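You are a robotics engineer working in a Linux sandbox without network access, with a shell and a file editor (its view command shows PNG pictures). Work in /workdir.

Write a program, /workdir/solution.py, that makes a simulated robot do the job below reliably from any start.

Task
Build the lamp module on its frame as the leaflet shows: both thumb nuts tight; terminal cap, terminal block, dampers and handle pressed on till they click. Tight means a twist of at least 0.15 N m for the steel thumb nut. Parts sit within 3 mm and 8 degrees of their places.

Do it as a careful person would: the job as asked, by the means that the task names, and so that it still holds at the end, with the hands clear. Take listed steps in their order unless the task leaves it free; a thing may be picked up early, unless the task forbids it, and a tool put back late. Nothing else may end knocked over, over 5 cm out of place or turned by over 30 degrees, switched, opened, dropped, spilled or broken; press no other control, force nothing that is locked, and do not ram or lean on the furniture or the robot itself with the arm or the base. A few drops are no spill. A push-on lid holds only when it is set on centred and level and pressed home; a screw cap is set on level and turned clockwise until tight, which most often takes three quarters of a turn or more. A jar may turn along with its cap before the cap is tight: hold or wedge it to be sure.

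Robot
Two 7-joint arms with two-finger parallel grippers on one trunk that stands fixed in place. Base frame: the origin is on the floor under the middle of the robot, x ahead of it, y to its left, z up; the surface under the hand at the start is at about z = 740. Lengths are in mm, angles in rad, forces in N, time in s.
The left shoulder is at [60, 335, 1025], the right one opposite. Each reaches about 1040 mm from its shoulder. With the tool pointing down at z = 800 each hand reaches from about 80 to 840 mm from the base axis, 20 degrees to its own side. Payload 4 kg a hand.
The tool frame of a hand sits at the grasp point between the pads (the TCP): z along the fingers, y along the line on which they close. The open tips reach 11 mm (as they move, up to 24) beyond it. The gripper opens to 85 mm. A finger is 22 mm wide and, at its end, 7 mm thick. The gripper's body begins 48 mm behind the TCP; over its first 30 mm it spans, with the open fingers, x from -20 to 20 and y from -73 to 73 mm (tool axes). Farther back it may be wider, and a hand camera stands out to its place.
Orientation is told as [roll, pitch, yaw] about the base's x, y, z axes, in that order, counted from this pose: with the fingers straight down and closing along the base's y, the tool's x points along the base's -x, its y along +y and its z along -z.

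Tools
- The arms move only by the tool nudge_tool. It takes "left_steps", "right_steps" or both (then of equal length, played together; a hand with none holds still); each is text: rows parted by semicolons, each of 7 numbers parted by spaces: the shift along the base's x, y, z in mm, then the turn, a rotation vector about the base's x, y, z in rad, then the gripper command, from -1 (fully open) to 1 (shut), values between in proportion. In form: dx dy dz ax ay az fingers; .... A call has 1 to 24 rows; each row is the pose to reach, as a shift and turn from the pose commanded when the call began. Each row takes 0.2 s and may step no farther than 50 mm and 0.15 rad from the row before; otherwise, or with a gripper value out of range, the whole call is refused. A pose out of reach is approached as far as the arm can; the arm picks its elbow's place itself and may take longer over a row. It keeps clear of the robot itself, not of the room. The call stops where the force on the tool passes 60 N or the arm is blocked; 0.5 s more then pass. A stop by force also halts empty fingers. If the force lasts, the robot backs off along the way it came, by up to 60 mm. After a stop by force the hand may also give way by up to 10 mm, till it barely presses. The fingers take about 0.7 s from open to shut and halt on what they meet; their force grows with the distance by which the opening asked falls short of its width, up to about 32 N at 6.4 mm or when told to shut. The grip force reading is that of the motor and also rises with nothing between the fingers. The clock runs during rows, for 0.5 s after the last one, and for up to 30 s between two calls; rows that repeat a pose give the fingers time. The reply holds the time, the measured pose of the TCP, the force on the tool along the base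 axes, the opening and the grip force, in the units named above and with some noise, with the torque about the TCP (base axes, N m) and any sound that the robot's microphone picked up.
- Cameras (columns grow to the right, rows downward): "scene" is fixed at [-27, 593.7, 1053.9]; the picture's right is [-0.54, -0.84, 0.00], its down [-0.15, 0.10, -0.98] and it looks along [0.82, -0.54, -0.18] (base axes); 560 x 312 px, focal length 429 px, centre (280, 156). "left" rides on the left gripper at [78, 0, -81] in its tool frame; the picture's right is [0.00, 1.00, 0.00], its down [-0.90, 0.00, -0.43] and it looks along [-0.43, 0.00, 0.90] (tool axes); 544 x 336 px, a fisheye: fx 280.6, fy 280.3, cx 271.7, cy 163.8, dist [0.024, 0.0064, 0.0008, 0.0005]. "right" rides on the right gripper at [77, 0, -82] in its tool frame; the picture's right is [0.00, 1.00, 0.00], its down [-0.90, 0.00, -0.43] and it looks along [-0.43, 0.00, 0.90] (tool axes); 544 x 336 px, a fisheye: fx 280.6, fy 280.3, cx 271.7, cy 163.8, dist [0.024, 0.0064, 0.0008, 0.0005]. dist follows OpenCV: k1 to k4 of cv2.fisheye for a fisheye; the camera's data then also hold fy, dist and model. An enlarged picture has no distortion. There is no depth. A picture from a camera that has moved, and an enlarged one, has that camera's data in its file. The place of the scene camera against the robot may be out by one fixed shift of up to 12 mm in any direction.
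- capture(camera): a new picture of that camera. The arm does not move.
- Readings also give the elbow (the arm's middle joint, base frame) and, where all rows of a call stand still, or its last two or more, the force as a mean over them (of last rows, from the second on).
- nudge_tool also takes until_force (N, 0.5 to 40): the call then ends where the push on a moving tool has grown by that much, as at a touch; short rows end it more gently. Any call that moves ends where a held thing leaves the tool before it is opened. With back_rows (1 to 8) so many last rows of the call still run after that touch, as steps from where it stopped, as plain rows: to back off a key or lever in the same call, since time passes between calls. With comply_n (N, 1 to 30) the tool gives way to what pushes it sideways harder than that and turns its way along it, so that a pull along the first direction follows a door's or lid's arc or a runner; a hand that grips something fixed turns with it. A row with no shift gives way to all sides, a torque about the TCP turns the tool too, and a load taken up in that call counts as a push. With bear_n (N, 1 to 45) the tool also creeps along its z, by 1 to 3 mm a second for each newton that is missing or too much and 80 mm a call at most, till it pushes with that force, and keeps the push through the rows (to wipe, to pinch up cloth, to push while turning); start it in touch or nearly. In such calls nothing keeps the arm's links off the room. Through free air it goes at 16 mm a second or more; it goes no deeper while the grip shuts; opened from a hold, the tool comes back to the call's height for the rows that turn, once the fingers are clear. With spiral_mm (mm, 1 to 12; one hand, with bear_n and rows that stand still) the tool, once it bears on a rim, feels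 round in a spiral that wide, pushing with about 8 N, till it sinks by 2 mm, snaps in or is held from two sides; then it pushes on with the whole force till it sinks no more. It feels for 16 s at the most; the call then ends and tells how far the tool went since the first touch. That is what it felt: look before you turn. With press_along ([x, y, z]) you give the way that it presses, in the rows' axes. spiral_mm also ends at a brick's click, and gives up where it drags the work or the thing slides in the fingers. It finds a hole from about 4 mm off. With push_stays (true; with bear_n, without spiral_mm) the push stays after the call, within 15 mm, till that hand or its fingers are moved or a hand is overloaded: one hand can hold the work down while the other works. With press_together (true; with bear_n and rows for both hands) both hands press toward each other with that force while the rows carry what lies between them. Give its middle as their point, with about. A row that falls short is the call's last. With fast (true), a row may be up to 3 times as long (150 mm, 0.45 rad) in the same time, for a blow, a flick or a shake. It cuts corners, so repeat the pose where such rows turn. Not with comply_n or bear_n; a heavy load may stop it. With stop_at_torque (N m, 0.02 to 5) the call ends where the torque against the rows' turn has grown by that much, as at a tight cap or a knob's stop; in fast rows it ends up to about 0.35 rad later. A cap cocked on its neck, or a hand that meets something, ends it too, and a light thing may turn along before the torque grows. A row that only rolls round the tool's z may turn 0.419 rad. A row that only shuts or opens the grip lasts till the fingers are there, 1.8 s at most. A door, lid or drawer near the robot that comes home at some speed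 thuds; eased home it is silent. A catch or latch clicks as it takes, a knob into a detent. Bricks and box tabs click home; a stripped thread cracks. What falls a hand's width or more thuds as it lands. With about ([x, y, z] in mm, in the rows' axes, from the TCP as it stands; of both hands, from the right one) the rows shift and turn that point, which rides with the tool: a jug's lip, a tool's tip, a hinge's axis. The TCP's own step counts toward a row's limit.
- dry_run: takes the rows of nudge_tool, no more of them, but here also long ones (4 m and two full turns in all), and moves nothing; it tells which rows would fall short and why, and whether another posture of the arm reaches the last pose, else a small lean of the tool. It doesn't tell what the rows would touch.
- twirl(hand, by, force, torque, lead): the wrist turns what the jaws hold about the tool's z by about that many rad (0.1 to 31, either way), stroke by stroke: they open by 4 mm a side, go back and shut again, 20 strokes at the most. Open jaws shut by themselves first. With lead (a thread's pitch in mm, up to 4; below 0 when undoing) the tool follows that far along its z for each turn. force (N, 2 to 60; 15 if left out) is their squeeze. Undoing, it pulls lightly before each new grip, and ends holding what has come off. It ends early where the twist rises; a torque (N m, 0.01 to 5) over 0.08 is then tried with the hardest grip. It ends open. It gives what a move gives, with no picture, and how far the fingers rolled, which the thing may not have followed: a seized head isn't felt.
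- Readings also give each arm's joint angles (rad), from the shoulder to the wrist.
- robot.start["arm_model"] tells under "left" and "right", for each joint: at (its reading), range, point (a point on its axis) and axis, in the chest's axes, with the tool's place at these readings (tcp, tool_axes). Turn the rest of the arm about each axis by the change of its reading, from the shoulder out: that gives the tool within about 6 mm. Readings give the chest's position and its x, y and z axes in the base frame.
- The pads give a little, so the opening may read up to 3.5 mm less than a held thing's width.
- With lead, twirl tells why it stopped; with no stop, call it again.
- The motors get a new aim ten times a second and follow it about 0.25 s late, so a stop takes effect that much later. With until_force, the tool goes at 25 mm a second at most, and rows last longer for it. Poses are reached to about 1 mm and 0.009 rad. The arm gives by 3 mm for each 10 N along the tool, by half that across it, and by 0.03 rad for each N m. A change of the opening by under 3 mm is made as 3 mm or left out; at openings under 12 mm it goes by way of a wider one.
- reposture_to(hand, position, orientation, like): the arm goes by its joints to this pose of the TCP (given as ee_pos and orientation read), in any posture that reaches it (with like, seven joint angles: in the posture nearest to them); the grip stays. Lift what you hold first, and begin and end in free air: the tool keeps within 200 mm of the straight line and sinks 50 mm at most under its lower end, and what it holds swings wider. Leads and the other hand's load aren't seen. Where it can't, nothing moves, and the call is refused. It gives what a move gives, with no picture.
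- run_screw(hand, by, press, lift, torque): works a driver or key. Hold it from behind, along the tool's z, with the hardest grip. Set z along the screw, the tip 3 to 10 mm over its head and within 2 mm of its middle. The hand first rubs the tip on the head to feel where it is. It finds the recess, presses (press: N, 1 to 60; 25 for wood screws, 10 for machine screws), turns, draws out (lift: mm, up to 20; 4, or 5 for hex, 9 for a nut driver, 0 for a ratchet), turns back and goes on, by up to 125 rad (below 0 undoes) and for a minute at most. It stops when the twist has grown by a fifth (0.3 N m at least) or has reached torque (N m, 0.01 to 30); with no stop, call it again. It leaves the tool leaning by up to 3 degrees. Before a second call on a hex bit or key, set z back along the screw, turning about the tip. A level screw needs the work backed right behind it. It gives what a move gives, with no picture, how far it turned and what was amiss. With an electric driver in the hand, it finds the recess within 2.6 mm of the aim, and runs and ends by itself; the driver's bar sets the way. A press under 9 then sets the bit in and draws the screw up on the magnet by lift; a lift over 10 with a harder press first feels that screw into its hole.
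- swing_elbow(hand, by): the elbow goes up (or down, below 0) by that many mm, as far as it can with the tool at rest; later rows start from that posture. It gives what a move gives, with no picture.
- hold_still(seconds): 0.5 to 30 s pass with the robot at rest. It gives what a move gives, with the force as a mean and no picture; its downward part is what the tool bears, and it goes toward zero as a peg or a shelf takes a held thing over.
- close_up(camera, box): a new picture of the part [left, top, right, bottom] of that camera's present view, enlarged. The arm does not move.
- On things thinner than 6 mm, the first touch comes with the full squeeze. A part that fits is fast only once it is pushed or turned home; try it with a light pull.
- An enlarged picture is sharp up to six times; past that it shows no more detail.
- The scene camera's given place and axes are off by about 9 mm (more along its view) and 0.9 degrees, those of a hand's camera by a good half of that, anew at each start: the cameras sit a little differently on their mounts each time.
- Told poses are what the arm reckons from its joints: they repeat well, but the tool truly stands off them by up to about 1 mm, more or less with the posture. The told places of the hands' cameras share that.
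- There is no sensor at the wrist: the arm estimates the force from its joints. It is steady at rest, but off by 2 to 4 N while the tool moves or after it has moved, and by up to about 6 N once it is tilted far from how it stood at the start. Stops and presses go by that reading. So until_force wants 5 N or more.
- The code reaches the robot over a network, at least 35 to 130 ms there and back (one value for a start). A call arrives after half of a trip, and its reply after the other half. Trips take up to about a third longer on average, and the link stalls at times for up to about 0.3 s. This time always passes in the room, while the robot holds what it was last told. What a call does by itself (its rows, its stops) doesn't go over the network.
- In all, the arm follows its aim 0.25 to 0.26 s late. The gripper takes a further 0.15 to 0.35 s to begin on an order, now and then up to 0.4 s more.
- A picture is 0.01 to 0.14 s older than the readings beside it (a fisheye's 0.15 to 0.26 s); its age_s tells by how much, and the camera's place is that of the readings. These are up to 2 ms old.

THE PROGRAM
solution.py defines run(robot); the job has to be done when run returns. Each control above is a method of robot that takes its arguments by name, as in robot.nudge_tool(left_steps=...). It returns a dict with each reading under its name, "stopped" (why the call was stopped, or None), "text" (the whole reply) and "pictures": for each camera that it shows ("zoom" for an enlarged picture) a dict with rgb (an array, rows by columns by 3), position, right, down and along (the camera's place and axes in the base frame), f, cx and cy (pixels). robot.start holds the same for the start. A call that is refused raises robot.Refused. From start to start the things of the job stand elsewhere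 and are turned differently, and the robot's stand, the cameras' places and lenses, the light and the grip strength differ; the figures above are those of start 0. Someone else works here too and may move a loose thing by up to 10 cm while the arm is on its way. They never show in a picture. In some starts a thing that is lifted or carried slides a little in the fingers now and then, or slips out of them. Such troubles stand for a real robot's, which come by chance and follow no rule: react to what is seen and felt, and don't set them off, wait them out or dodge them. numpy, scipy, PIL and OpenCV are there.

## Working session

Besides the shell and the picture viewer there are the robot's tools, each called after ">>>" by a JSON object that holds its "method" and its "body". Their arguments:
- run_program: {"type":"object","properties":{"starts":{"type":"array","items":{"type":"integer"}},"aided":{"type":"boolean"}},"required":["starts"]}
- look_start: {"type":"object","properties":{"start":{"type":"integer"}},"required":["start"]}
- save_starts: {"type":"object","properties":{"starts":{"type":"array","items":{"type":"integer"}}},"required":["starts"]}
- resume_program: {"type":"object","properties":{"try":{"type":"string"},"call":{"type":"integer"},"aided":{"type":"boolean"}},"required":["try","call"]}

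Start 0 reads:
t: 0.0
left_ee_pos: [434.8, 149.2, 1063.3]
left_orientation: [0.0, 0.0, 0.0]
left_ft_force: [0.0, 0.0, 0.0]
left_ft_torque: [0.0, 0.0, 0.0]
left_finger_gap: 85.2
left_grip_force: 0.1
left_joint angles: [-0.01, 0.321, -0.635, 1.484, 0.192, 1.4, 2.508]
left_elbow: [189.1, 338.0, 1425.1]
right_ee_pos: [495.9, -304.1, 1051.4]
right_orientation: [0.0, -0.002, -0.002]
right_ft_force: [0.0, 0.0, 0.0]
right_ft_torque: [0.0, 0.0, 0.0]
right_finger_gap: 85.2
right_grip_force: 0.1
right_joint angles: [-0.644, 0.557, -1.185, 1.44, 0.515, 1.484, 2.609]
right_elbow: [227.9, -467.9, 1385.0]
chest position: [-0.0, 0.1, 1024.8]
chest axes: [[1.0, 0.0, 0.0], [0.0, 1.0, 0.0], [0.0, 0.0, 1.0]]
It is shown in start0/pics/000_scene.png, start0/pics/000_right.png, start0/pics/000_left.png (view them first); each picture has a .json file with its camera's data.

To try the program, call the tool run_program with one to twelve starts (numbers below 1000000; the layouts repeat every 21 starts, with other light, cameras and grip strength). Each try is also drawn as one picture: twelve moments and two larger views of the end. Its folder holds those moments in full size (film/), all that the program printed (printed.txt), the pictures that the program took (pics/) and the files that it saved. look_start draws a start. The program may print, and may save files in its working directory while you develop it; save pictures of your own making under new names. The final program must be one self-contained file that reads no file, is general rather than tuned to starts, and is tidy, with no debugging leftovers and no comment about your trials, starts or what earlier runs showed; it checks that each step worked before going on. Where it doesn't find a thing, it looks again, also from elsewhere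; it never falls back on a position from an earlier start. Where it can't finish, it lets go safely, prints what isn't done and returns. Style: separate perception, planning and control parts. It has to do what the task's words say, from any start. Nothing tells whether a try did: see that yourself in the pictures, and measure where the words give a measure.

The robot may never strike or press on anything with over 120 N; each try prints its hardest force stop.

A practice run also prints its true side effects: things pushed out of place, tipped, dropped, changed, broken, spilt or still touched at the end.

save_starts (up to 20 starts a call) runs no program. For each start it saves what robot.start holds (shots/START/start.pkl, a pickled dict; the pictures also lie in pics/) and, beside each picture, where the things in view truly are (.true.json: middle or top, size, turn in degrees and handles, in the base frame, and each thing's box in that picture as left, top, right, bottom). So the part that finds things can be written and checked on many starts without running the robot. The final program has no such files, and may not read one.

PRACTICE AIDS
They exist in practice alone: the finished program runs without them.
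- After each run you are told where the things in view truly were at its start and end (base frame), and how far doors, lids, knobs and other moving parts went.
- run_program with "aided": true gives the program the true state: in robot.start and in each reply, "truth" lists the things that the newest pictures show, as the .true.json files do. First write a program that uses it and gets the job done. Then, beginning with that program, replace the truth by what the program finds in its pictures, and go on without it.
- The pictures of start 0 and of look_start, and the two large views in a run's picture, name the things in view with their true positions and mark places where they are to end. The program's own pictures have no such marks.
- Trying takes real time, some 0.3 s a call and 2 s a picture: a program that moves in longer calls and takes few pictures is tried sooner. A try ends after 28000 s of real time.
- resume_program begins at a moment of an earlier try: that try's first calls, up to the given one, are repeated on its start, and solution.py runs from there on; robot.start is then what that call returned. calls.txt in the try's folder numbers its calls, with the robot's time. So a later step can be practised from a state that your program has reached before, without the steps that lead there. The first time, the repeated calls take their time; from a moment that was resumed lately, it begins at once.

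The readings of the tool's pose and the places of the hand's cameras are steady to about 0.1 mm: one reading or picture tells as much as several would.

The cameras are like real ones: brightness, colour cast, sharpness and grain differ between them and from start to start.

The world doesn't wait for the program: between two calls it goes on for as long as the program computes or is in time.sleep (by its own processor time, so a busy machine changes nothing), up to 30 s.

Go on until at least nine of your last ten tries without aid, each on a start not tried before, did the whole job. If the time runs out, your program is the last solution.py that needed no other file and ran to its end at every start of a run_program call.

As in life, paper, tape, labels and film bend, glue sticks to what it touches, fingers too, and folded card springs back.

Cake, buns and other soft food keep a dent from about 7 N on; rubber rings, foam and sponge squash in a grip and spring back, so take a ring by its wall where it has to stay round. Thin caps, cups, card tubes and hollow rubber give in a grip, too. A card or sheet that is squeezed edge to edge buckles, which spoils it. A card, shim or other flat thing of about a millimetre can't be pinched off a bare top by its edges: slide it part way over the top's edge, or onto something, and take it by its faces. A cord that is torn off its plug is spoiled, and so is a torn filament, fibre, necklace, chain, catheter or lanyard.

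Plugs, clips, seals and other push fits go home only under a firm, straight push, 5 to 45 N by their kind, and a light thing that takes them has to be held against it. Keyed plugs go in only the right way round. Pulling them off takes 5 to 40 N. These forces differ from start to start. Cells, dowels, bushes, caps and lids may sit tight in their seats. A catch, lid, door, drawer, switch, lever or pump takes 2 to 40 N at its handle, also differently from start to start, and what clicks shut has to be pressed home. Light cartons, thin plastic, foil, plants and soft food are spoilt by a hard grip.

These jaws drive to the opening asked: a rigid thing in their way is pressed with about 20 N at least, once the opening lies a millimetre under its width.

```bash
cd /workdir && ls -laR . | head -50 && cat start0/pics/*.json; nproc; free -g; python3 -c "import cv2, numpy, scipy; print(cv2.__version__, numpy.__version__, scipy.__version__)"
```

```text
.:
total 16
drwxr-xr-x  4 agent agent 4096 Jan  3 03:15 .
drwxr-xr-x 22 root  root  4096 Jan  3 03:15 ..
drwxr-xr-x  2 agent agent 4096 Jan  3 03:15 pics
drwxr-xr-x  3 agent agent 4096 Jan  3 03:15 start0

./pics:
total 8
drwxr-xr-x 2 agent agent 4096 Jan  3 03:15 .
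drwxr-xr-x 4 agent agent 4096 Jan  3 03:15 ..

./start0:
total 12
drwxr-xr-x 3 agent agent 4096 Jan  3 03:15 .
drwxr-xr-x 4 agent agent 4096 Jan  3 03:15 ..
drwxr-xr-x 2 agent agent 4096 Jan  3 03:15 pics

./start0/pics:
total 840
drwxr-xr-x 2 agent agent   4096 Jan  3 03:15 .
drwxr-xr-x 3 agent agent   4096 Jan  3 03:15 ..
-rw-r--r-- 1 agent agent    267 Jan  1  1970 000_left.json
-rw-r--r-- 1 agent agent 288934 Jan  1  1970 000_left.png
-rw-r--r-- 1 agent agent    270 Jan  1  1970 000_right.json
-rw-r--r-- 1 agent agent 282202 Jan  1  1970 000_right.png
-rw-r--r-- 1 agent agent    197 Jan  1  1970 000_scene.json
-rw-r--r-- 1 agent agent 263313 Jan  1  1970 000_scene.png
{"position": [356.7, 148.4, 1143.7], "right": [-0.0009, 1.0, -0.0006], "down": [0.9033, 0.0011, 0.429], "along": [0.429, -0.0002, -0.9033], "f": 280.6, "cx": 271.7, "cy": 163.8, "fy": 280.3, "dist": [0.024, 0.0064, 0.0008, 0.0005], "model": "fisheye", "age_s": 0.199}{"position": [419.4, -303.1, 1132.3], "right": [0.0004, 1.0, -0.0002], "down": [0.9026, -0.0003, 0.4305], "along": [0.4305, -0.0003, -0.9026], "f": 280.6, "cx": 271.7, "cy": 163.8, "fy": 280.3, "dist": [0.024, 0.0064, 0.0008, 0.0005], "model": "fisheye", "age_s": 0.216}{"position": [-27.0, 593.7, 1053.9], "right": [-0.5447, -0.8386, 0.0], "down": [-0.1517, 0.0985, -0.9835], "along": [0.8248, -0.5357, -0.1809], "f": 428.6, "cx": 280.0, "cy": 156.0, "age_s": 0.122}2
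               total        used        free      shared  buff/cache   available
Mem:               3           0           3           0           0           3
Swap:              0           0           0
4.12.0 2.3.5 1.16.1
```

View /workdir/start0/pics/000_scene.png

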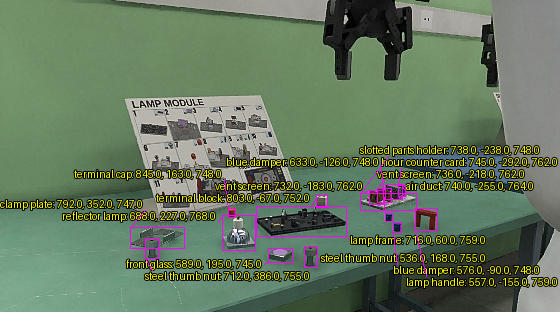

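View /workdir/start0/pics/000_right.png

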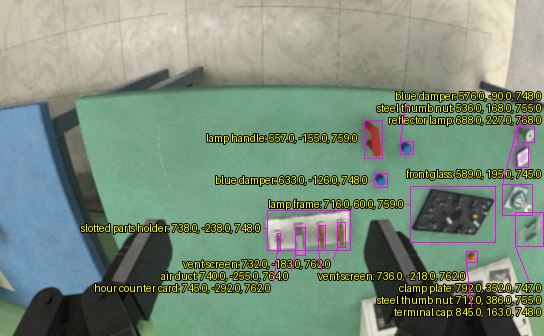

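View /workdir/start0/pics/000_left.png

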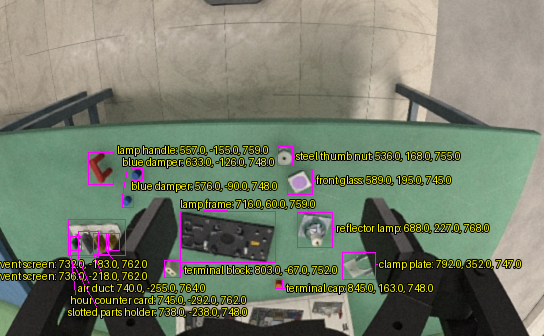

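>>> {"method": "save_starts", "body": {"starts": [0,1,2,3,4,5,6,7,8,9,10,11,12,13,14,15,16,17,18,19]}}

```text
shots/0: start.pkl, pics/000_scene.true.json, pics/000_right.true.json, pics/000_left.true.json
shots/1: start.pkl, pics/000_scene.true.json, pics/000_right.true.json, pics/000_left.true.json
shots/2: start.pkl, pics/000_scene.true.json, pics/000_right.true.json, pics/000_left.true.json
shots/3: start.pkl, pics/000_scene.true.json, pics/000_right.true.json, pics/000_left.true.json
shots/4: start.pkl, pics/000_scene.true.json, pics/000_right.true.json, pics/000_left.true.json
shots/5: start.pkl, pics/000_scene.true.json, pics/000_right.true.json, pics/000_left.true.json
shots/6: start.pkl, pics/000_scene.true.json, pics/000_right.true.json, pics/000_left.true.json
shots/7: start.pkl, pics/000_scene.true.json, pics/000_right.true.json, pics/000_left.true.json
shots/8: start.pkl, pics/000_scene.true.json, pics/000_right.true.json, pics/000_left.true.json
shots/9: start.pkl, pics/000_scene.true.json, pics/000_right.true.json, pics/000_left.true.json
shots/10: start.pkl, pics/000_scene.true.json, pics/000_right.true.json, pics/000_left.true.json
shots/11: start.pkl, pics/000_scene.true.json, pics/000_right.true.json, pics/000_left.true.json
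shots/12: start.pkl, pics/000_scene.true.json, pics/000_right.true.json, pics/000_left.true.json
shots/13: start.pkl, pics/000_scene.true.json, pics/000_right.true.json, pics/000_left.true.json
shots/14: start.pkl, pics/000_scene.true.json, pics/000_right.true.json, pics/000_left.true.json
shots/15: start.pkl, pics/000_scene.true.json, pics/000_right.true.json, pics/000_left.true.json
shots/16: start.pkl, pics/000_scene.true.json, pics/000_right.true.json, pics/000_left.true.json
shots/17: start.pkl, pics/000_scene.true.json, pics/000_right.true.json, pics/000_left.true.json
shots/18: start.pkl, pics/000_scene.true.json, pics/000_right.true.json, pics/000_left.true.json
shots/19: start.pkl, pics/000_scene.true.json, pics/000_right.true.json, pics/000_left.true.json
```

```bash
cd /workdir && ls -R shots | head -30; cat shots/0/pics/*left*.true.json 2>/dev/null || find shots/0
```

```text
shots:
0
1
10
11
12
13
14
15
16
17
18
19
2
3
4
5
6
7
8
9

shots/0:
pics
start.pkl

shots/0/pics:
000_left.json
000_left.png
000_left.true.json
{"time_s": 0.0, "things": [{"name": "lamp frame", "centre": [716.0, 60.0, 759.0], "size": [175.0, 90.0, 38.0], "yaw": -100.0, "tilt": 0, "foot_top_z": [740.0, 778.0], "box": [180, 211, 275, 262]}, {"name": "front glass", "centre": [589.0, 195.0, 745.0], "size": [32.0, 32.0, 10.0], "yaw": -60.0, "tilt": 0, "foot_top_z": [740.0, 750.0], "box": [287, 169, 312, 194]}, {"name": "vent screen", "centre": [732.0, -183.0, 762.0], "size": [40.0, 5.0, 28.0], "yaw": 7.0, "tilt": 0, "foot_top_z": [748.0, 776.0], "box": [106, 233, 119, 250]}, {"name": "vent screen", "centre": [736.0, -218.0, 762.0], "size": [40.0, 5.0, 28.0], "yaw": 7.0, "tilt": 0, "foot_top_z": [748.0, 776.0], "box": [93, 233, 108, 254]}, {"name": "reflector lamp", "centre": [688.0, 227.0, 768.0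], "size": [52.0, 52.0, 56.0], "yaw": -103.0, "tilt": 0, "foot_top_z": [740.0, 796.0], "box": [297, 212, 332, 247]}, {"name": "clamp plate", "centre": [792.0, 352.0, 747.0], "size": [92.0, 58.0, 14.0], "yaw": -57.0, "tilt": 0, "foot_top_z": [740.0, 754.0], "box": [342, 252, 375, 279]}, {"name": "air duct", "centre": [740.0, -255.0, 764.0], "size": [44.0, 11.0, 32.0], "yaw": 7.0, "tilt": 0, "foot_top_z": [748.0, 780.0], "box": [78, 231, 98, 257]}, {"name": "hour counter card", "centre": [745.0, -292.0, 762.0], "size": [22.0, 5.0, 28.0], "yaw": 7.0, "tilt": 0, "foot_top_z": [748.0, 776.0], "box": [70, 236, 81, 250]}, {"name": "steel thumb nut", "centre": [536.0, 168.0, 755.0], "size": [23.0, 23.0, 30.0], "yaw": -117.0, "tilt": 0, "foot_top_z": [740.0, 770.0], "box": [277, 146, 292, 165]}, {"name": "blue damper", "centre": [576.0, -90.0, 748.0], "size": [15.0, 15.0, 16.0], "yaw": -83.0, "tilt": 0, "foot_top_z": [740.0, 756.0], "box": [131, 168, 142, 180]}, {"name": "steel thumb nut", "centre": [712.0, 386.0, 755.0], "size": [23.0, 23.0, 30.0], "yaw": -94.0, "tilt": 0, "foot_top_z": [740.0, 770.0]}, {"name": "blue damper", "centre": [633.0, -126.0, 748.0], "size": [15.0, 15.0, 16.0], "yaw": -124.0, "tilt": 0, "foot_top_z": [740.0, 756.0], "box": [122, 195, 133, 207]}, {"name": "terminal cap", "centre": [845.0, 163.0, 748.0], "size": [16.0, 16.0, 16.0], "yaw": -98.0, "tilt": 0, "foot_top_z": [740.0, 756.0], "box": [275, 279, 282, 288]}, {"name": "terminal block", "centre": [803.0, -67.0, 752.0], "size": [15.0, 24.0, 24.0], "yaw": -56.0, "tilt": 0, "foot_top_z": [740.0, 764.0], "box": [164, 260, 180, 277]}, {"name": "lamp handle", "centre": [557.0, -155.0, 759.0], "size": [12.0, 46.0, 39.0], "yaw": -73.0, "tilt": 0, "foot_top_z": [740.0, 779.0], "box": [88, 152, 113, 184]}, {"name":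 "slotted parts holder", "centre": [738.0, -238.0, 748.0], "size": [144.0, 70.0, 17.0], "yaw": -83.0, "tilt": 0, "foot_top_z": [740.0, 757.0], "box": [68, 219, 125, 255]}]}
```

```bash
cd /workdir && cat > /tmp/a.py <<'E'
import json,glob,pickle
for s in range(20):
    th={}
    for c in ['scene','left','right']:
        d=json.load(open(f'shots/{s}/pics/000_{c}.true.json'))
        for t in d['things']:
            th[(t['name'],tuple(t['centre']))]=t
    st=pickle.load(open(f'shots/{s}/start.pkl','rb'))
    print(s, st['left_ee_pos'], st['right_ee_pos'], st['pictures']['scene']['position'])
    if s<6:
      for k,t in sorted(th.items()):
        print('   ',t['name'],t['centre'],t['size'],t['yaw'],t['tilt'],[ (kk,t[kk]) for kk in t if kk not in ('name','centre','size','yaw','tilt','box')])
print(st.keys()); print(st['text']); print(st['arm_model'])
print({k:(v if k!='rgb' else v.shape) for k,v in st['pictures']['left'].items()})
E
python3 /tmp/a.py
```

```text
0 [434.8, 149.2, 1063.3] [495.9, -304.1, 1051.4] [ -27.   593.7 1053.9]
    air duct [740.0, -255.0, 764.0] [44.0, 11.0, 32.0] 7.0 0 [('foot_top_z', [748.0, 780.0])]
    blue damper [576.0, -90.0, 748.0] [15.0, 15.0, 16.0] -83.0 0 [('foot_top_z', [740.0, 756.0])]
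    blue damper [633.0, -126.0, 748.0] [15.0, 15.0, 16.0] -124.0 0 [('foot_top_z', [740.0, 756.0])]
    clamp plate [792.0, 352.0, 747.0] [92.0, 58.0, 14.0] -57.0 0 [('foot_top_z', [740.0, 754.0])]
    front glass [589.0, 195.0, 745.0] [32.0, 32.0, 10.0] -60.0 0 [('foot_top_z', [740.0, 750.0])]
    hour counter card [745.0, -292.0, 762.0] [22.0, 5.0, 28.0] 7.0 0 [('foot_top_z', [748.0, 776.0])]
    lamp frame [716.0, 60.0, 759.0] [175.0, 90.0, 38.0] -100.0 0 [('foot_top_z', [740.0, 778.0])]
    lamp handle [557.0, -155.0, 759.0] [12.0, 46.0, 39.0] -73.0 0 [('foot_top_z', [740.0, 779.0])]
    reflector lamp [688.0, 227.0, 768.0] [52.0, 52.0, 56.0] -103.0 0 [('foot_top_z', [740.0, 796.0])]
    slotted parts holder [738.0, -238.0, 748.0] [144.0, 70.0, 17.0] -83.0 0 [('foot_top_z', [740.0, 757.0])]
    steel thumb nut [536.0, 168.0, 755.0] [23.0, 23.0, 30.0] -117.0 0 [('foot_top_z', [740.0, 770.0])]
    steel thumb nut [712.0, 386.0, 755.0] [23.0, 23.0, 30.0] -94.0 0 [('foot_top_z', [740.0, 770.0])]
    terminal block [803.0, -67.0, 752.0] [15.0, 24.0, 24.0] -56.0 0 [('foot_top_z', [740.0, 764.0])]
    terminal cap [845.0, 163.0, 748.0] [16.0, 16.0, 16.0] -98.0 0 [('foot_top_z', [740.0, 756.0])]
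    vent screen [732.0, -183.0, 762.0] [40.0, 5.0, 28.0] 7.0 0 [('foot_top_z', [748.0, 776.0])]
    vent screen [736.0, -218.0, 762.0] [40.0, 5.0, 28.0] 7.0 0 [('foot_top_z', [748.0, 776.0])]
1 [528.4, 126.3, 1008.8] [524.3, -344.1, 1010.8] [  96.8 -588.8 1192.7]
    air duct [755.0, -252.0, 764.0] [44.0, 11.0, 32.0] -2.0 0 [('foot_top_z', [748.0, 780.0])]
    blue damper [565.0, -165.0, 748.0] [15.0, 15.0, 16.0] -105.0 0 [('foot_top_z', [740.0, 756.0])]
    blue damper [593.0, -114.0, 748.0] [15.0, 15.0, 16.0] -104.0 0 [('foot_top_z', [740.0, 756.0])]
    clamp plate [790.0, 308.0, 747.0] [92.0, 58.0, 14.0] -94.0 0 [('foot_top_z', [740.0, 754.0])]
    front glass [561.0, 85.0, 745.0] [32.0, 32.0, 10.0] -117.0 0 [('foot_top_z', [740.0, 750.0])]
    hour counter card [754.0, -289.0, 762.0] [22.0, 5.0, 28.0] -2.0 0 [('foot_top_z', [748.0, 776.0])]
    lamp frame [693.0, 31.0, 759.0] [175.0, 90.0, 38.0] -62.0 0 [('foot_top_z', [740.0, 778.0])]
    lamp handle [665.0, -231.0, 759.0] [12.0, 46.0, 39.0] -54.0 0 [('foot_top_z', [740.0, 779.0])]
    reflector lamp [746.0, 177.0, 768.0] [52.0, 52.0, 56.0] -105.0 0 [('foot_top_z', [740.0, 796.0])]
    slotted parts holder [756.0, -234.0, 748.0] [144.0, 70.0, 17.0] -92.0 0 [('foot_top_z', [740.0, 757.0])]
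    steel thumb nut [592.0, 331.0, 755.0] [23.0, 23.0, 30.0] -55.0 0 [('foot_top_z', [740.0, 770.0])]
    steel thumb nut [674.0, 297.0, 755.0] [23.0, 23.0, 30.0] -85.0 0 [('foot_top_z', [740.0, 770.0])]
    terminal block [650.0, -136.0, 752.0] [15.0, 24.0, 24.0] -90.0 0 [('foot_top_z', [740.0, 764.0])]
    terminal cap [858.0, 118.0, 748.0] [16.0, 16.0, 16.0] -70.0 0 [('foot_top_z', [740.0, 756.0])]
    vent screen [756.0, -214.0, 762.0] [40.0, 5.0, 28.0] -2.0 0 [('foot_top_z', [748.0, 776.0])]
    vent screen [758.0, -179.0, 762.0] [40.0, 5.0, 28.0] -2.0 0 [('foot_top_z', [748.0, 776.0])]
2 [514.8, 173.7, 1019.4] [489.7, -235.7, 1056.6] [ 166.9  650.8 1256.4]
    air duct [741.0, -253.0, 764.0] [44.0, 11.0, 32.0] -6.0 0 [('foot_top_z', [748.0, 780.0])]
    blue damper [543.0, -41.0, 748.0] [15.0, 15.0, 16.0] -74.0 0 [('foot_top_z', [740.0, 756.0])]
    blue damper [577.0, -93.0, 748.0] [15.0, 15.0, 16.0] -108.0 0 [('foot_top_z', [740.0, 756.0])]
    clamp plate [764.0, 310.0, 747.0] [92.0, 58.0, 14.0] -111.0 0 [('foot_top_z', [740.0, 754.0])]
    front glass [621.0, 175.0, 745.0] [32.0, 32.0, 10.0] -100.0 0 [('foot_top_z', [740.0, 750.0])]
    hour counter card [737.0, -289.0, 762.0] [22.0, 5.0, 28.0] -6.0 0 [('foot_top_z', [748.0, 776.0])]
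    lamp frame [729.0, 22.0, 759.0] [175.0, 90.0, 38.0] -98.0 0 [('foot_top_z', [740.0, 778.0])]
    lamp handle [656.0, -195.0, 759.0] [12.0, 46.0, 39.0] -66.0 0 [('foot_top_z', [740.0, 779.0])]
    reflector lamp [605.0, 84.0, 768.0] [52.0, 52.0, 56.0] -80.0 0 [('foot_top_z', [740.0, 796.0])]
    slotted parts holder [742.0, -235.0, 748.0] [144.0, 70.0, 17.0] -96.0 0 [('foot_top_z', [740.0, 757.0])]
    steel thumb nut [597.0, 374.0, 755.0] [23.0, 23.0, 30.0] -67.0 0 [('foot_top_z', [740.0, 770.0])]
    steel thumb nut [644.0, 270.0, 755.0] [23.0, 23.0, 30.0] -101.0 0 [('foot_top_z', [740.0, 770.0])]
    terminal block [621.0, -22.0, 752.0] [15.0, 24.0, 24.0] -98.0 0 [('foot_top_z', [740.0, 764.0])]
    terminal cap [689.0, 167.0, 748.0] [16.0, 16.0, 16.0] -94.0 0 [('foot_top_z', [740.0, 756.0])]
    vent screen [744.0, -215.0, 762.0] [40.0, 5.0, 28.0] -6.0 0 [('foot_top_z', [748.0, 776.0])]
    vent screen [748.0, -180.0, 762.0] [40.0, 5.0, 28.0] -6.0 0 [('foot_top_z', [748.0, 776.0])]
3 [492.3, 230.2, 1036.7] [506.3, -198.5, 1023.1] [ 216.9  793.6 1102.7]
    air duct [771.0, -254.0, 764.0] [44.0, 11.0, 32.0] 13.0 0 [('foot_top_z', [748.0, 780.0])]
    blue damper [545.0, -120.0, 748.0] [15.0, 15.0, 16.0] -66.0 0 [('foot_top_z', [740.0, 756.0])]
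    blue damper [590.0, 6.0, 748.0] [15.0, 15.0, 16.0] -70.0 0 [('foot_top_z', [740.0, 756.0])]
    clamp plate [713.0, 362.0, 747.0] [92.0, 58.0, 14.0] -61.0 0 [('foot_top_z', [740.0, 754.0])]
    front glass [625.0, 231.0, 745.0] [32.0, 32.0, 10.0] -62.0 0 [('foot_top_z', [740.0, 750.0])]
    hour counter card [779.0, -290.0, 762.0] [22.0, 5.0, 28.0] 13.0 0 [('foot_top_z', [748.0, 776.0])]
    lamp frame [682.0, 59.0, 759.0] [175.0, 90.0, 38.0] -102.0 0 [('foot_top_z', [740.0, 778.0])]
    lamp handle [628.0, -258.0, 759.0] [12.0, 46.0, 39.0] -122.0 0 [('foot_top_z', [740.0, 779.0])]
    reflector lamp [690.0, 198.0, 768.0] [52.0, 52.0, 56.0] -92.0 0 [('foot_top_z', [740.0, 796.0])]
    slotted parts holder [766.0, -236.0, 748.0] [144.0, 70.0, 17.0] -77.0 0 [('foot_top_z', [740.0, 757.0])]
    steel thumb nut [533.0, 266.0, 755.0] [23.0, 23.0, 30.0] -69.0 0 [('foot_top_z', [740.0, 770.0])]
    steel thumb nut [629.0, 375.0, 755.0] [23.0, 23.0, 30.0] -74.0 0 [('foot_top_z', [740.0, 770.0])]
    terminal block [657.0, -76.0, 752.0] [15.0, 24.0, 24.0] -109.0 0 [('foot_top_z', [740.0, 764.0])]
    terminal cap [795.0, 149.0, 748.0] [16.0, 16.0, 16.0] -104.0 0 [('foot_top_z', [740.0, 756.0])]
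    vent screen [754.0, -183.0, 762.0] [40.0, 5.0, 28.0] 13.0 0 [('foot_top_z', [748.0, 776.0])]
    vent screen [762.0, -217.0, 762.0] [40.0, 5.0, 28.0] 13.0 0 [('foot_top_z', [748.0, 776.0])]
4 [498.3, 217.0, 1063.0] [433.2, -154.0, 1065.4] [ 264.4 -658.5 1075.9]
    air duct [750.0, -188.0, 764.0] [44.0, 11.0, 32.0] -9.0 0 [('foot_top_z', [748.0, 780.0])]
    blue damper [606.0, -198.0, 748.0] [15.0, 15.0, 16.0] -106.0 0 [('foot_top_z', [740.0, 756.0])]
    blue damper [614.0, -73.0, 748.0] [15.0, 15.0, 16.0] -76.0 0 [('foot_top_z', [740.0, 756.0])]
    clamp plate [749.0, 319.0, 747.0] [92.0, 58.0, 14.0] -71.0 0 [('foot_top_z', [740.0, 754.0])]
    front glass [561.0, 106.0, 745.0] [32.0, 32.0, 10.0] -98.0 0 [('foot_top_z', [740.0, 750.0])]
    hour counter card [744.0, -224.0, 762.0] [22.0, 5.0, 28.0] -9.0 0 [('foot_top_z', [748.0, 776.0])]
    lamp frame [725.0, 68.0, 759.0] [175.0, 90.0, 38.0] -72.0 0 [('foot_top_z', [740.0, 778.0])]
    lamp handle [537.0, -139.0, 759.0] [12.0, 46.0, 39.0] -58.0 0 [('foot_top_z', [740.0, 779.0])]
    reflector lamp [716.0, 209.0, 768.0] [52.0, 52.0, 56.0] -94.0 0 [('foot_top_z', [740.0, 796.0])]
    steel thumb nut [531.0, 314.0, 755.0] [23.0, 23.0, 30.0] -88.0 0 [('foot_top_z', [740.0, 770.0])]
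    steel thumb nut [567.0, 221.0, 755.0] [23.0, 23.0, 30.0] -124.0 0 [('foot_top_z', [740.0, 770.0])]
    terminal block [556.0, -4.0, 752.0] [15.0, 24.0, 24.0] -62.0 0 [('foot_top_z', [740.0, 764.0])]
    terminal cap [836.0, 217.0, 748.0] [16.0, 16.0, 16.0] -123.0 0 [('foot_top_z', [740.0, 756.0])]
    vent screen [756.0, -150.0, 762.0] [40.0, 5.0, 28.0] -9.0 0 [('foot_top_z', [748.0, 776.0])]
    vent screen [762.0, -116.0, 762.0] [40.0, 5.0, 28.0] -9.0 0 [('foot_top_z', [748.0, 776.0])]
5 [491.6, 232.8, 1046.6] [494.1, -227.4, 983.2] [ 149.7  712.8 1215.8]
    air duct [765.0, -227.0, 764.0] [44.0, 11.0, 32.0] -3.0 0 [('foot_top_z', [748.0, 780.0])]
    blue damper [545.0, -45.0, 748.0] [15.0, 15.0, 16.0] -105.0 0 [('foot_top_z', [740.0, 756.0])]
    blue damper [574.0, -122.0, 748.0] [15.0, 15.0, 16.0] -91.0 0 [('foot_top_z', [740.0, 756.0])]
    clamp plate [810.0, 317.0, 747.0] [92.0, 58.0, 14.0] -99.0 0 [('foot_top_z', [740.0, 754.0])]
    front glass [664.0, 198.0, 745.0] [32.0, 32.0, 10.0] -79.0 0 [('foot_top_z', [740.0, 750.0])]
    hour counter card [763.0, -264.0, 762.0] [22.0, 5.0, 28.0] -3.0 0 [('foot_top_z', [748.0, 776.0])]
    lamp frame [666.0, 55.0, 759.0] [175.0, 90.0, 38.0] -118.0 0 [('foot_top_z', [740.0, 778.0])]
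    lamp handle [637.0, -215.0, 759.0] [12.0, 46.0, 39.0] -96.0 0 [('foot_top_z', [740.0, 779.0])]
    reflector lamp [829.0, 104.0, 768.0] [52.0, 52.0, 56.0] -108.0 0 [('foot_top_z', [740.0, 796.0])]
    slotted parts holder [766.0, -209.0, 748.0] [144.0, 70.0, 17.0] -93.0 0 [('foot_top_z', [740.0, 757.0])]
    steel thumb nut [550.0, 322.0, 755.0] [23.0, 23.0, 30.0] -127.0 0 [('foot_top_z', [740.0, 770.0])]
    steel thumb nut [568.0, 271.0, 755.0] [23.0, 23.0, 30.0] -127.0 0 [('foot_top_z', [740.0, 770.0])]
    terminal block [791.0, -56.0, 752.0] [15.0, 24.0, 24.0] -121.0 0 [('foot_top_z', [740.0, 764.0])]
    terminal cap [740.0, 235.0, 748.0] [16.0, 16.0, 16.0] -91.0 0 [('foot_top_z', [740.0, 756.0])]
    vent screen [767.0, -189.0, 762.0] [40.0, 5.0, 28.0] -3.0 0 [('foot_top_z', [748.0, 776.0])]
    vent screen [769.0, -154.0, 762.0] [40.0, 5.0, 28.0] -3.0 0 [('foot_top_z', [748.0, 776.0])]
6 [508.3, 191.8, 1018.4] [489.2, -237.3, 1018.1] [  33.5  611.9 1085.6]
7 [442.4, 126.4, 1054.7] [502.2, -209.2, 1049.6] [   6.7 -534.6 1071.9]
8 [434.6, 149.8, 1079.6] [500.7, -210.4, 1005.7] [ 158.1 -587.5 1193.8]
9 [507.8, 193.7, 1041.6] [481.0, -254.1, 1006.6] [ 387.6  843.7 1246.2]
10 [435.4, 146.3, 1060.3] [483.5, -247.2, 1071.2] [ 308.2 -737.1 1075.9]
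11 [513.4, 178.6, 1046.2] [421.3, -184.1, 1083.9] [ 170.2 -617.3 1158.3]
12 [522.4, 149.5, 998.0] [476.9, -260.8, 1048.7] [ 153.4 -565.  1128.3]
13 [475.0, 263.2, 1071.0] [530.4, -243.6, 1012.0] [ 345.8  817.8 1125.2]
14 [440.7, 130.3, 1080.9] [297.3, -584.2, 1067.0] [ 605.3  873.8 1298.9]
15 [422.8, 181.7, 1065.5] [486.2, -243.2, 1023.4] [ 389.2 -753.  1065.3]
16 [509.1, 191.7, 1016.1] [424.3, -177.5, 1063.4] [ 218.5 -642.6 1199.5]
17 [523.2, 145.1, 1019.4] [497.8, -217.1, 1010.0] [ 490.1 -721.9 1108.4]
18 [436.1, 144.2, 1056.0] [513.8, -175.9, 1040.9] [ 363.2 -721.  1193.1]
19 [441.1, 130.0, 1055.8] [512.5, -181.0, 1030.4] [  63.3  637.1 1104.1]
dict_keys(['stopped', 'text', 't', 'left_ee_pos', 'left_orientation', 'left_ft_force', 'left_ft_torque', 'left_finger_gap', 'left_grip_force', 'left_joint angles', 'left_elbow', 'right_ee_pos', 'right_orientation', 'right_ft_force', 'right_ft_torque', 'right_finger_gap', 'right_grip_force', 'right_joint angles', 'right_elbow', 'chest position', 'chest axes', 'pictures', 'arm_model'])
t: 0.0
left_ee_pos: [441.1, 130.0, 1055.8]
left_orientation: [0.0, 0.0, -0.002]
left_ft_force: [0.0, 0.0, 0.0]
left_ft_torque: [0.0, 0.0, 0.0]
left_finger_gap: 85.3
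left_grip_force: 0.1
left_joint angles: [0.159, 0.33, -0.454, 1.463, 0.145, 1.381, 2.524]
left_elbow: [193.0, 315.0, 1424.0]
right_ee_pos: [512.5, -181.0, 1030.4]
right_orientation: [0.0, -0.002, -0.002]
right_ft_force: [0.0, 0.0, 0.0]
right_ft_torque: [0.0, 0.0, 0.0]
right_finger_gap: 85.3
right_grip_force: 0.0
right_joint angles: [-0.176, 0.545, -0.84, 1.36, 0.401, 1.41, 2.487]
right_elbow: [269.0, -375.1, 1387.1]
chest position: [-0.0, -0.1, 1024.9]
chest axes: [[1.0, -0.0004, 0.0], [0.0004, 1.0, 0.0], [0.0, 0.0, 1.0]]
{'left': {'at': [0.15935, 0.33074, -0.45361, 1.46259, 0.14573, 1.38125, 2.52305], 'range': [[-3.05433, 3.05433], [-2.19911, 2.19911], [-3.05433, 3.05433], [0.03491, 2.53073], [-3.05433, 3.05433], [-2.04204, 2.04204], [-3.05433, 3.05433]], 'point': [[60.0, 330.0, -128.4], [60.9, 335.3, 0.0], [129.3, 330.8, 199.0], [193.2, 314.7, 398.9], [356.5, 190.7, 360.6], [441.1, 130.2, 340.6], [441.1, 130.0, 173.2]], 'axis': [[0.0, 0.0, -1.0], [0.1587, 0.9873, 0.0], [0.3206, -0.0515, 0.9458], [0.5519, 0.8217, -0.1423], [0.7999, -0.5698, -0.1881], [0.5802, 0.8144, 0.0003], [0.0005, 0.0001, -1.0]], 'slides': [False, False, False, False, False, False, False], 'tcp': [441.1, 130.0, 31.1], 'tool_axes': [[-1.0, 0.0005, -0.0005], [0.0005, 1.0, 0.0001], [0.0005, 0.0001, -1.0]]}, 'right': {'at': [-0.17558, 0.54419, -0.8395, 1.35909, 0.40108, 1.4104, 2.48744], 'range': [[-3.05433, 3.05433], [-2.19911, 2.19911], [-3.05433, 3.05433], [0.03491, 2.53073], [-3.05433, 3.05433], [-2.04204, 2.04204], [-3.05433, 3.05433]], 'point': [[60.0, -330.0, -128.4], [59.1, -335.3, 0.0], [165.2, -360.6, 180.0], [269.2, -374.7, 362.4], [429.4, -244.8, 331.9], [512.4, -181.1, 315.1], [512.5, -180.8, 147.7]], 'axis': [[0.0, 0.0, 1.0], [0.1746, 0.9846, 0.0], [-0.5098, 0.0904, -0.8555], [-0.5104, 0.7688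, 0.3854], [-0.7842, -0.6, 0.1583], [-0.6076, 0.7942, -0.0001], [-0.0012, -0.0008, 1.0]], 'slides': [False, False, False, False, False, False, False], 'tcp': [512.6, -180.7, 5.6], 'tool_axes': [[-1.0, 0.0011, -0.0012], [0.0011, 1.0, 0.0008], [0.0012, 0.0008, -1.0]]}}
{'position': array([ 364.5,  129.2, 1137.1]), 'right': array([4.0e-04, 1.0e+00, 2.5e-03]), 'down': array([ 0.9026, -0.0014,  0.4306]), 'along': array([ 0.4306,  0.0021, -0.9026]), 'f': 280.6, 'cx': 271.7, 'cy': 163.8, 'fy': 280.3, 'dist': array([0.024 , 0.0064, 0.0008, 0.0005]), 'model': 'fisheye', 'age_s': 0.176, 'rgb': (336, 544, 3)}
```

```bash
cd /workdir && python3 -c "
import cv2,numpy as np
rows=[]
for s in range(6):
    a=cv2.imread(f'shots/{s}/pics/000_left.png');b=cv2.imread(f'shots/{s}/pics/000_right.png');c=cv2.imread(f'shots/{s}/pics/000_scene.png')
    c=cv2.resize(c,(544,336))
    rows.append(np.hstack([b,a,c]))
cv2.imwrite('/tmp/m.png',np.vstack(rows[:3]));cv2.imwrite('/tmp/m2.png',np.vstack(rows[3:]))
"
```

```text
(no output)
```

View /tmp/m.png

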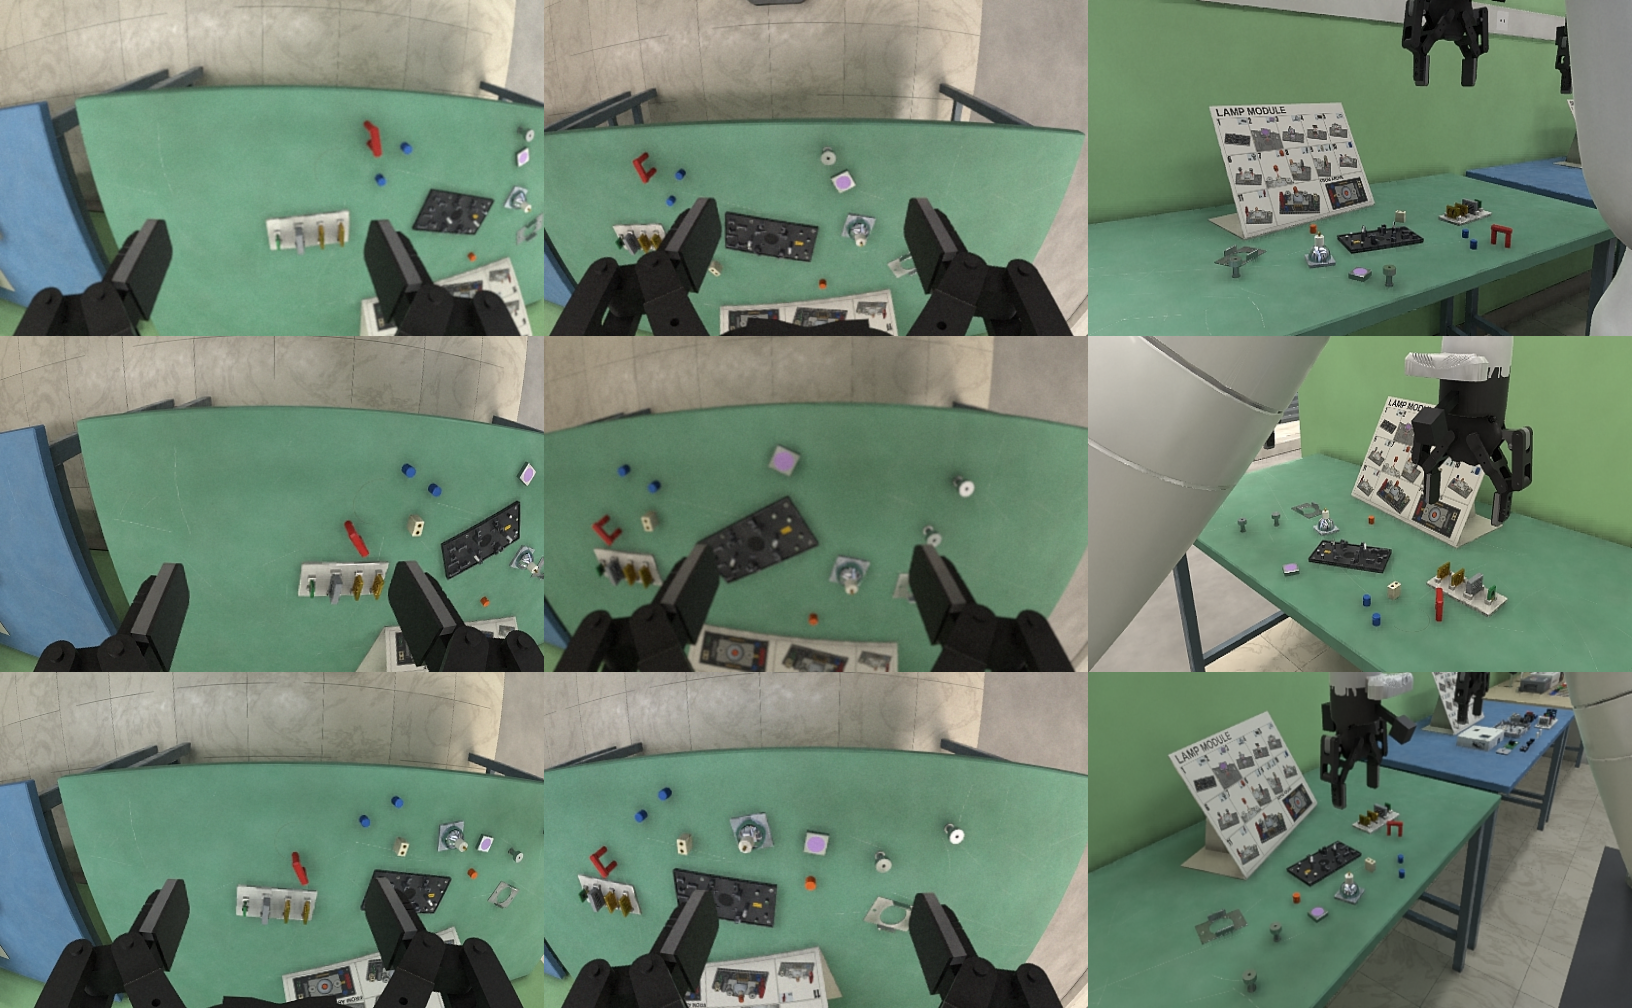

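```bash
cd /workdir && cat > solution.py <<'E'
import numpy as np, cv2
def run(robot):
    def save(r,n):
        p=r['pictures']
        print(n, list(p.keys()), r['text'])
        for k,v in p.items():
            print({a:(b if a!='rgb' else b.shape) for a,b in v.items()})
            cv2.imwrite(f'{n}_{k}.png', v['rgb'][:,:,::-1])
    save(robot.close_up(camera='scene',box=[115,90,295,240]),'leaf')
    save(robot.close_up(camera='scene',box=[120,95,200,160]),'leafa')
    save(robot.close_up(camera='scene',box=[190,95,280,160]),'leafb')
    save(robot.close_up(camera='scene',box=[135,140,215,200]),'leafc')
    save(robot.close_up(camera='scene',box=[200,135,290,200]),'leafd')
    save(robot.close_up(camera='scene',box=[240,195,350,255]),'frame')
    save(robot.close_up(camera='left',box=[175,200,285,270]),'framel')
E
```

```text
(no output)
```

>>> {"method": "run_program", "body": {"starts": [0]}}

```text
start 0: the program ran to its end; ended at 1 s after 7 calls; force stops 0; side effects: none; picture: runs/002_start0/film.png
truly, at the start (base frame, mm): lamp frame middle [716.0, 60.0, 759.0], turned -100.0 degrees; front glass middle [589.0, 195.0, 745.0], turned -60.0 degrees; vent screen middle [732.0, -183.0, 762.0], turned 7.0 degrees; vent screen middle [736.0, -218.0, 762.0], turned 7.0 degrees; reflector lamp middle [688.0, 227.0, 768.0], turned -103.0 degrees; clamp plate middle [792.0, 352.0, 747.0], turned -57.0 degrees; air duct middle [740.0, -255.0, 764.0], turned 7.0 degrees; hour counter card middle [745.0, -292.0, 762.0], turned 7.0 degrees; steel thumb nut middle [536.0, 168.0, 755.0], turned -117.0 degrees; blue damper middle [576.0, -90.0, 748.0], turned -83.0 degrees; steel thumb nut middle [712.0, 386.0, 755.0], turned -94.0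 degrees; blue damper middle [633.0, -126.0, 748.0], turned -124.0 degrees; terminal cap middle [845.0, 163.0, 748.0], turned -98.0 degrees; terminal block middle [803.0, -67.0, 752.0], turned -56.0 degrees; lamp handle middle [557.0, -155.0, 759.0], turned -73.0 degrees; slotted parts holder middle [738.0, -238.0, 748.0], turned -83.0 degrees
truly, at the end (base frame, mm): lamp frame middle [716.0, 60.0, 759.0], turned -100.0 degrees; front glass middle [589.0, 195.0, 745.0], turned -60.0 degrees; vent screen middle [732.0, -183.0, 762.0], turned 7.0 degrees; vent screen middle [736.0, -218.0, 762.0], turned 7.0 degrees; reflector lamp middle [688.0, 227.0, 768.0], turned -103.0 degrees; clamp plate middle [792.0, 352.0, 747.0], turned -57.0 degrees; air duct middle [740.0, -255.0, 764.0], turned 7.0 degrees; hour counter card middle [745.0, -292.0, 762.0], turned 7.0 degrees; steel thumb nut middle [536.0, 168.0, 755.0], turned -117.0 degrees; blue damper middle [576.0, -90.0, 748.0], turned -83.0 degrees; steel thumb nut middle [712.0, 386.0, 755.0], turned -94.0 degrees; blue damper middle [633.0, -126.0, 748.0], turned -124.0 degrees; terminal cap middle [845.0, 163.0, 748.0], turned -98.0 degrees; terminal block middle [803.0, -67.0, 752.0], turned -56.0 degrees; lamp handle middle [557.0, -155.0, 759.0], turned -73.0 degrees; slotted parts holder middle [738.0, -238.0, 748.0], turned -83.0 degrees
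leaf ['zoom'] 2.08 times; it has an f, cx and cy of its own
{'position': array([ -27. ,  593.7, 1053.9]), 'right': array([-0.5447, -0.8386,  0.    ]), 'down': array([-0.1517,  0.0985, -0.9835]), 'along': array([ 0.8248, -0.5357, -0.1809]), 'f': 891.5, 'cx': 436.0, 'cy': 137.3, 'age_s': 0.102, 'rgb': (312, 560, 3)}
leafa ['zoom'] 4.80 times; it has an f, cx and cy of its own
{'position': array([ -27. ,  593.7, 1053.9]), 'right': array([-0.5447, -0.8386,  0.    ]), 'down': array([-0.1517,  0.0985, -0.9835]), 'along': array([ 0.8248, -0.5357, -0.1809]), 'f': 2057.3, 'cx': 856.0, 'cy': 292.8, 'age_s': 0.118, 'rgb': (312, 560, 3)}
leafb ['zoom'] 4.80 times; it has an f, cx and cy of its own
{'position': array([ -27. ,  593.7, 1053.9]), 'right': array([-0.5447, -0.8386,  0.    ]), 'down': array([-0.1517,  0.0985, -0.9835]), 'along': array([ 0.8248, -0.5357, -0.1809]), 'f': 2057.3, 'cx': 496.0, 'cy': 292.8, 'age_s': 0.092, 'rgb': (312, 560, 3)}
leafc ['zoom'] 5.20 times; it has an f, cx and cy of its own
{'position': array([ -27. ,  593.7, 1053.9]), 'right': array([-0.5447, -0.8386,  0.    ]), 'down': array([-0.1517,  0.0985, -0.9835]), 'along': array([ 0.8248, -0.5357, -0.1809]), 'f': 2228.8, 'cx': 826.0, 'cy': 83.2, 'age_s': 0.098, 'rgb': (312, 560, 3)}
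leafd ['zoom'] 4.80 times; it has an f, cx and cy of its own
{'position': array([ -27. ,  593.7, 1053.9]), 'right': array([-0.5447, -0.8386,  0.    ]), 'down': array([-0.1517,  0.0985, -0.9835]), 'along': array([ 0.8248, -0.5357, -0.1809]), 'f': 2057.3, 'cx': 448.0, 'cy': 100.8, 'age_s': 0.115, 'rgb': (312, 560, 3)}
frame ['zoom'] 5.09 times; it has an f, cx and cy of its own
{'position': array([ -27. ,  593.7, 1053.9]), 'right': array([-0.5447, -0.8386,  0.    ]), 'down': array([-0.1517,  0.0985, -0.9835]), 'along': array([ 0.8248, -0.5357, -0.1809]), 'f': 2182.0, 'cx': 203.6, 'cy': -195.3, 'age_s': 0.121, 'rgb': (312, 560, 3)}
framel ['zoom'] 4.56 times; it has an f, cx and cy of its own
{'position': array([ 356.7,  148.4, 1143.7]), 'right': array([-1.e-03,  1.e+00, -6.e-04]), 'down': array([0.9033, 0.0012, 0.4289]), 'along': array([ 4.289e-01, -2.000e-04, -9.033e-01]), 'f': 1280.5, 'cx': 480.4, 'cy': -75.5, 'age_s': 0.205, 'rgb': (544, 544, 3)}
```

```bash
cd /workdir && find runs/002_start0 -type f | head -60; cat runs/002_start0/calls.txt; cd runs/002_start0; python3 -c "
import cv2,numpy as np,glob
f=lambda n:cv2.imread(glob.glob('**/'+n+'_zoom.png',recursive=True)[0])
cv2.imwrite('/tmp/m.png',np.vstack([np.hstack([f('leafa'),f('leafb')]),np.hstack([f('leafc'),f('leafd')]),np.hstack([f('leaf'),f('frame')])]))
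"
```

```text
runs/002_start0/film/01_0s.png
runs/002_start0/film/06_1s.png
runs/002_start0/film/03_0s.png
runs/002_start0/film/08_1s.png
runs/002_start0/film/11_1s.png
runs/002_start0/film/02_0s.png
runs/002_start0/film/00_0s.png
runs/002_start0/film/04_0s.png
runs/002_start0/film/07_1s.png
runs/002_start0/film/10_1s.png
runs/002_start0/film/05_0s.png
runs/002_start0/film/09_1s.png
runs/002_start0/calls.txt
runs/002_start0/solution.py
runs/002_start0/frame_zoom.png
runs/002_start0/leafc_zoom.png
runs/002_start0/leafb_zoom.png
runs/002_start0/printed.txt
runs/002_start0/framel_zoom.png
runs/002_start0/leafa_zoom.png
runs/002_start0/leaf_zoom.png
runs/002_start0/pics/007_zoom.json
runs/002_start0/pics/004_zoom.png
runs/002_start0/pics/000_scene.png
runs/002_start0/pics/003_zoom.json
runs/002_start0/pics/005_zoom.png
runs/002_start0/pics/000_left.json
runs/002_start0/pics/000_left.png
runs/002_start0/pics/002_zoom.json
runs/002_start0/pics/000_scene.json
runs/002_start0/pics/007_zoom.png
runs/002_start0/pics/000_right.png
runs/002_start0/pics/001_zoom.png
runs/002_start0/pics/001_zoom.json
runs/002_start0/pics/006_zoom.json
runs/002_start0/pics/006_zoom.png
runs/002_start0/pics/004_zoom.json
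runs/002_start0/pics/003_zoom.png
runs/002_start0/pics/002_zoom.png
runs/002_start0/pics/005_zoom.json
runs/002_start0/pics/000_right.json
runs/002_start0/leafd_zoom.png
runs/002_start0/film.png
1 0.1 s close_up
2 0.2 s close_up
3 0.4 s close_up
4 0.5 s close_up
5 0.7 s close_up
6 0.8 s close_up
7 0.9 s close_up
```

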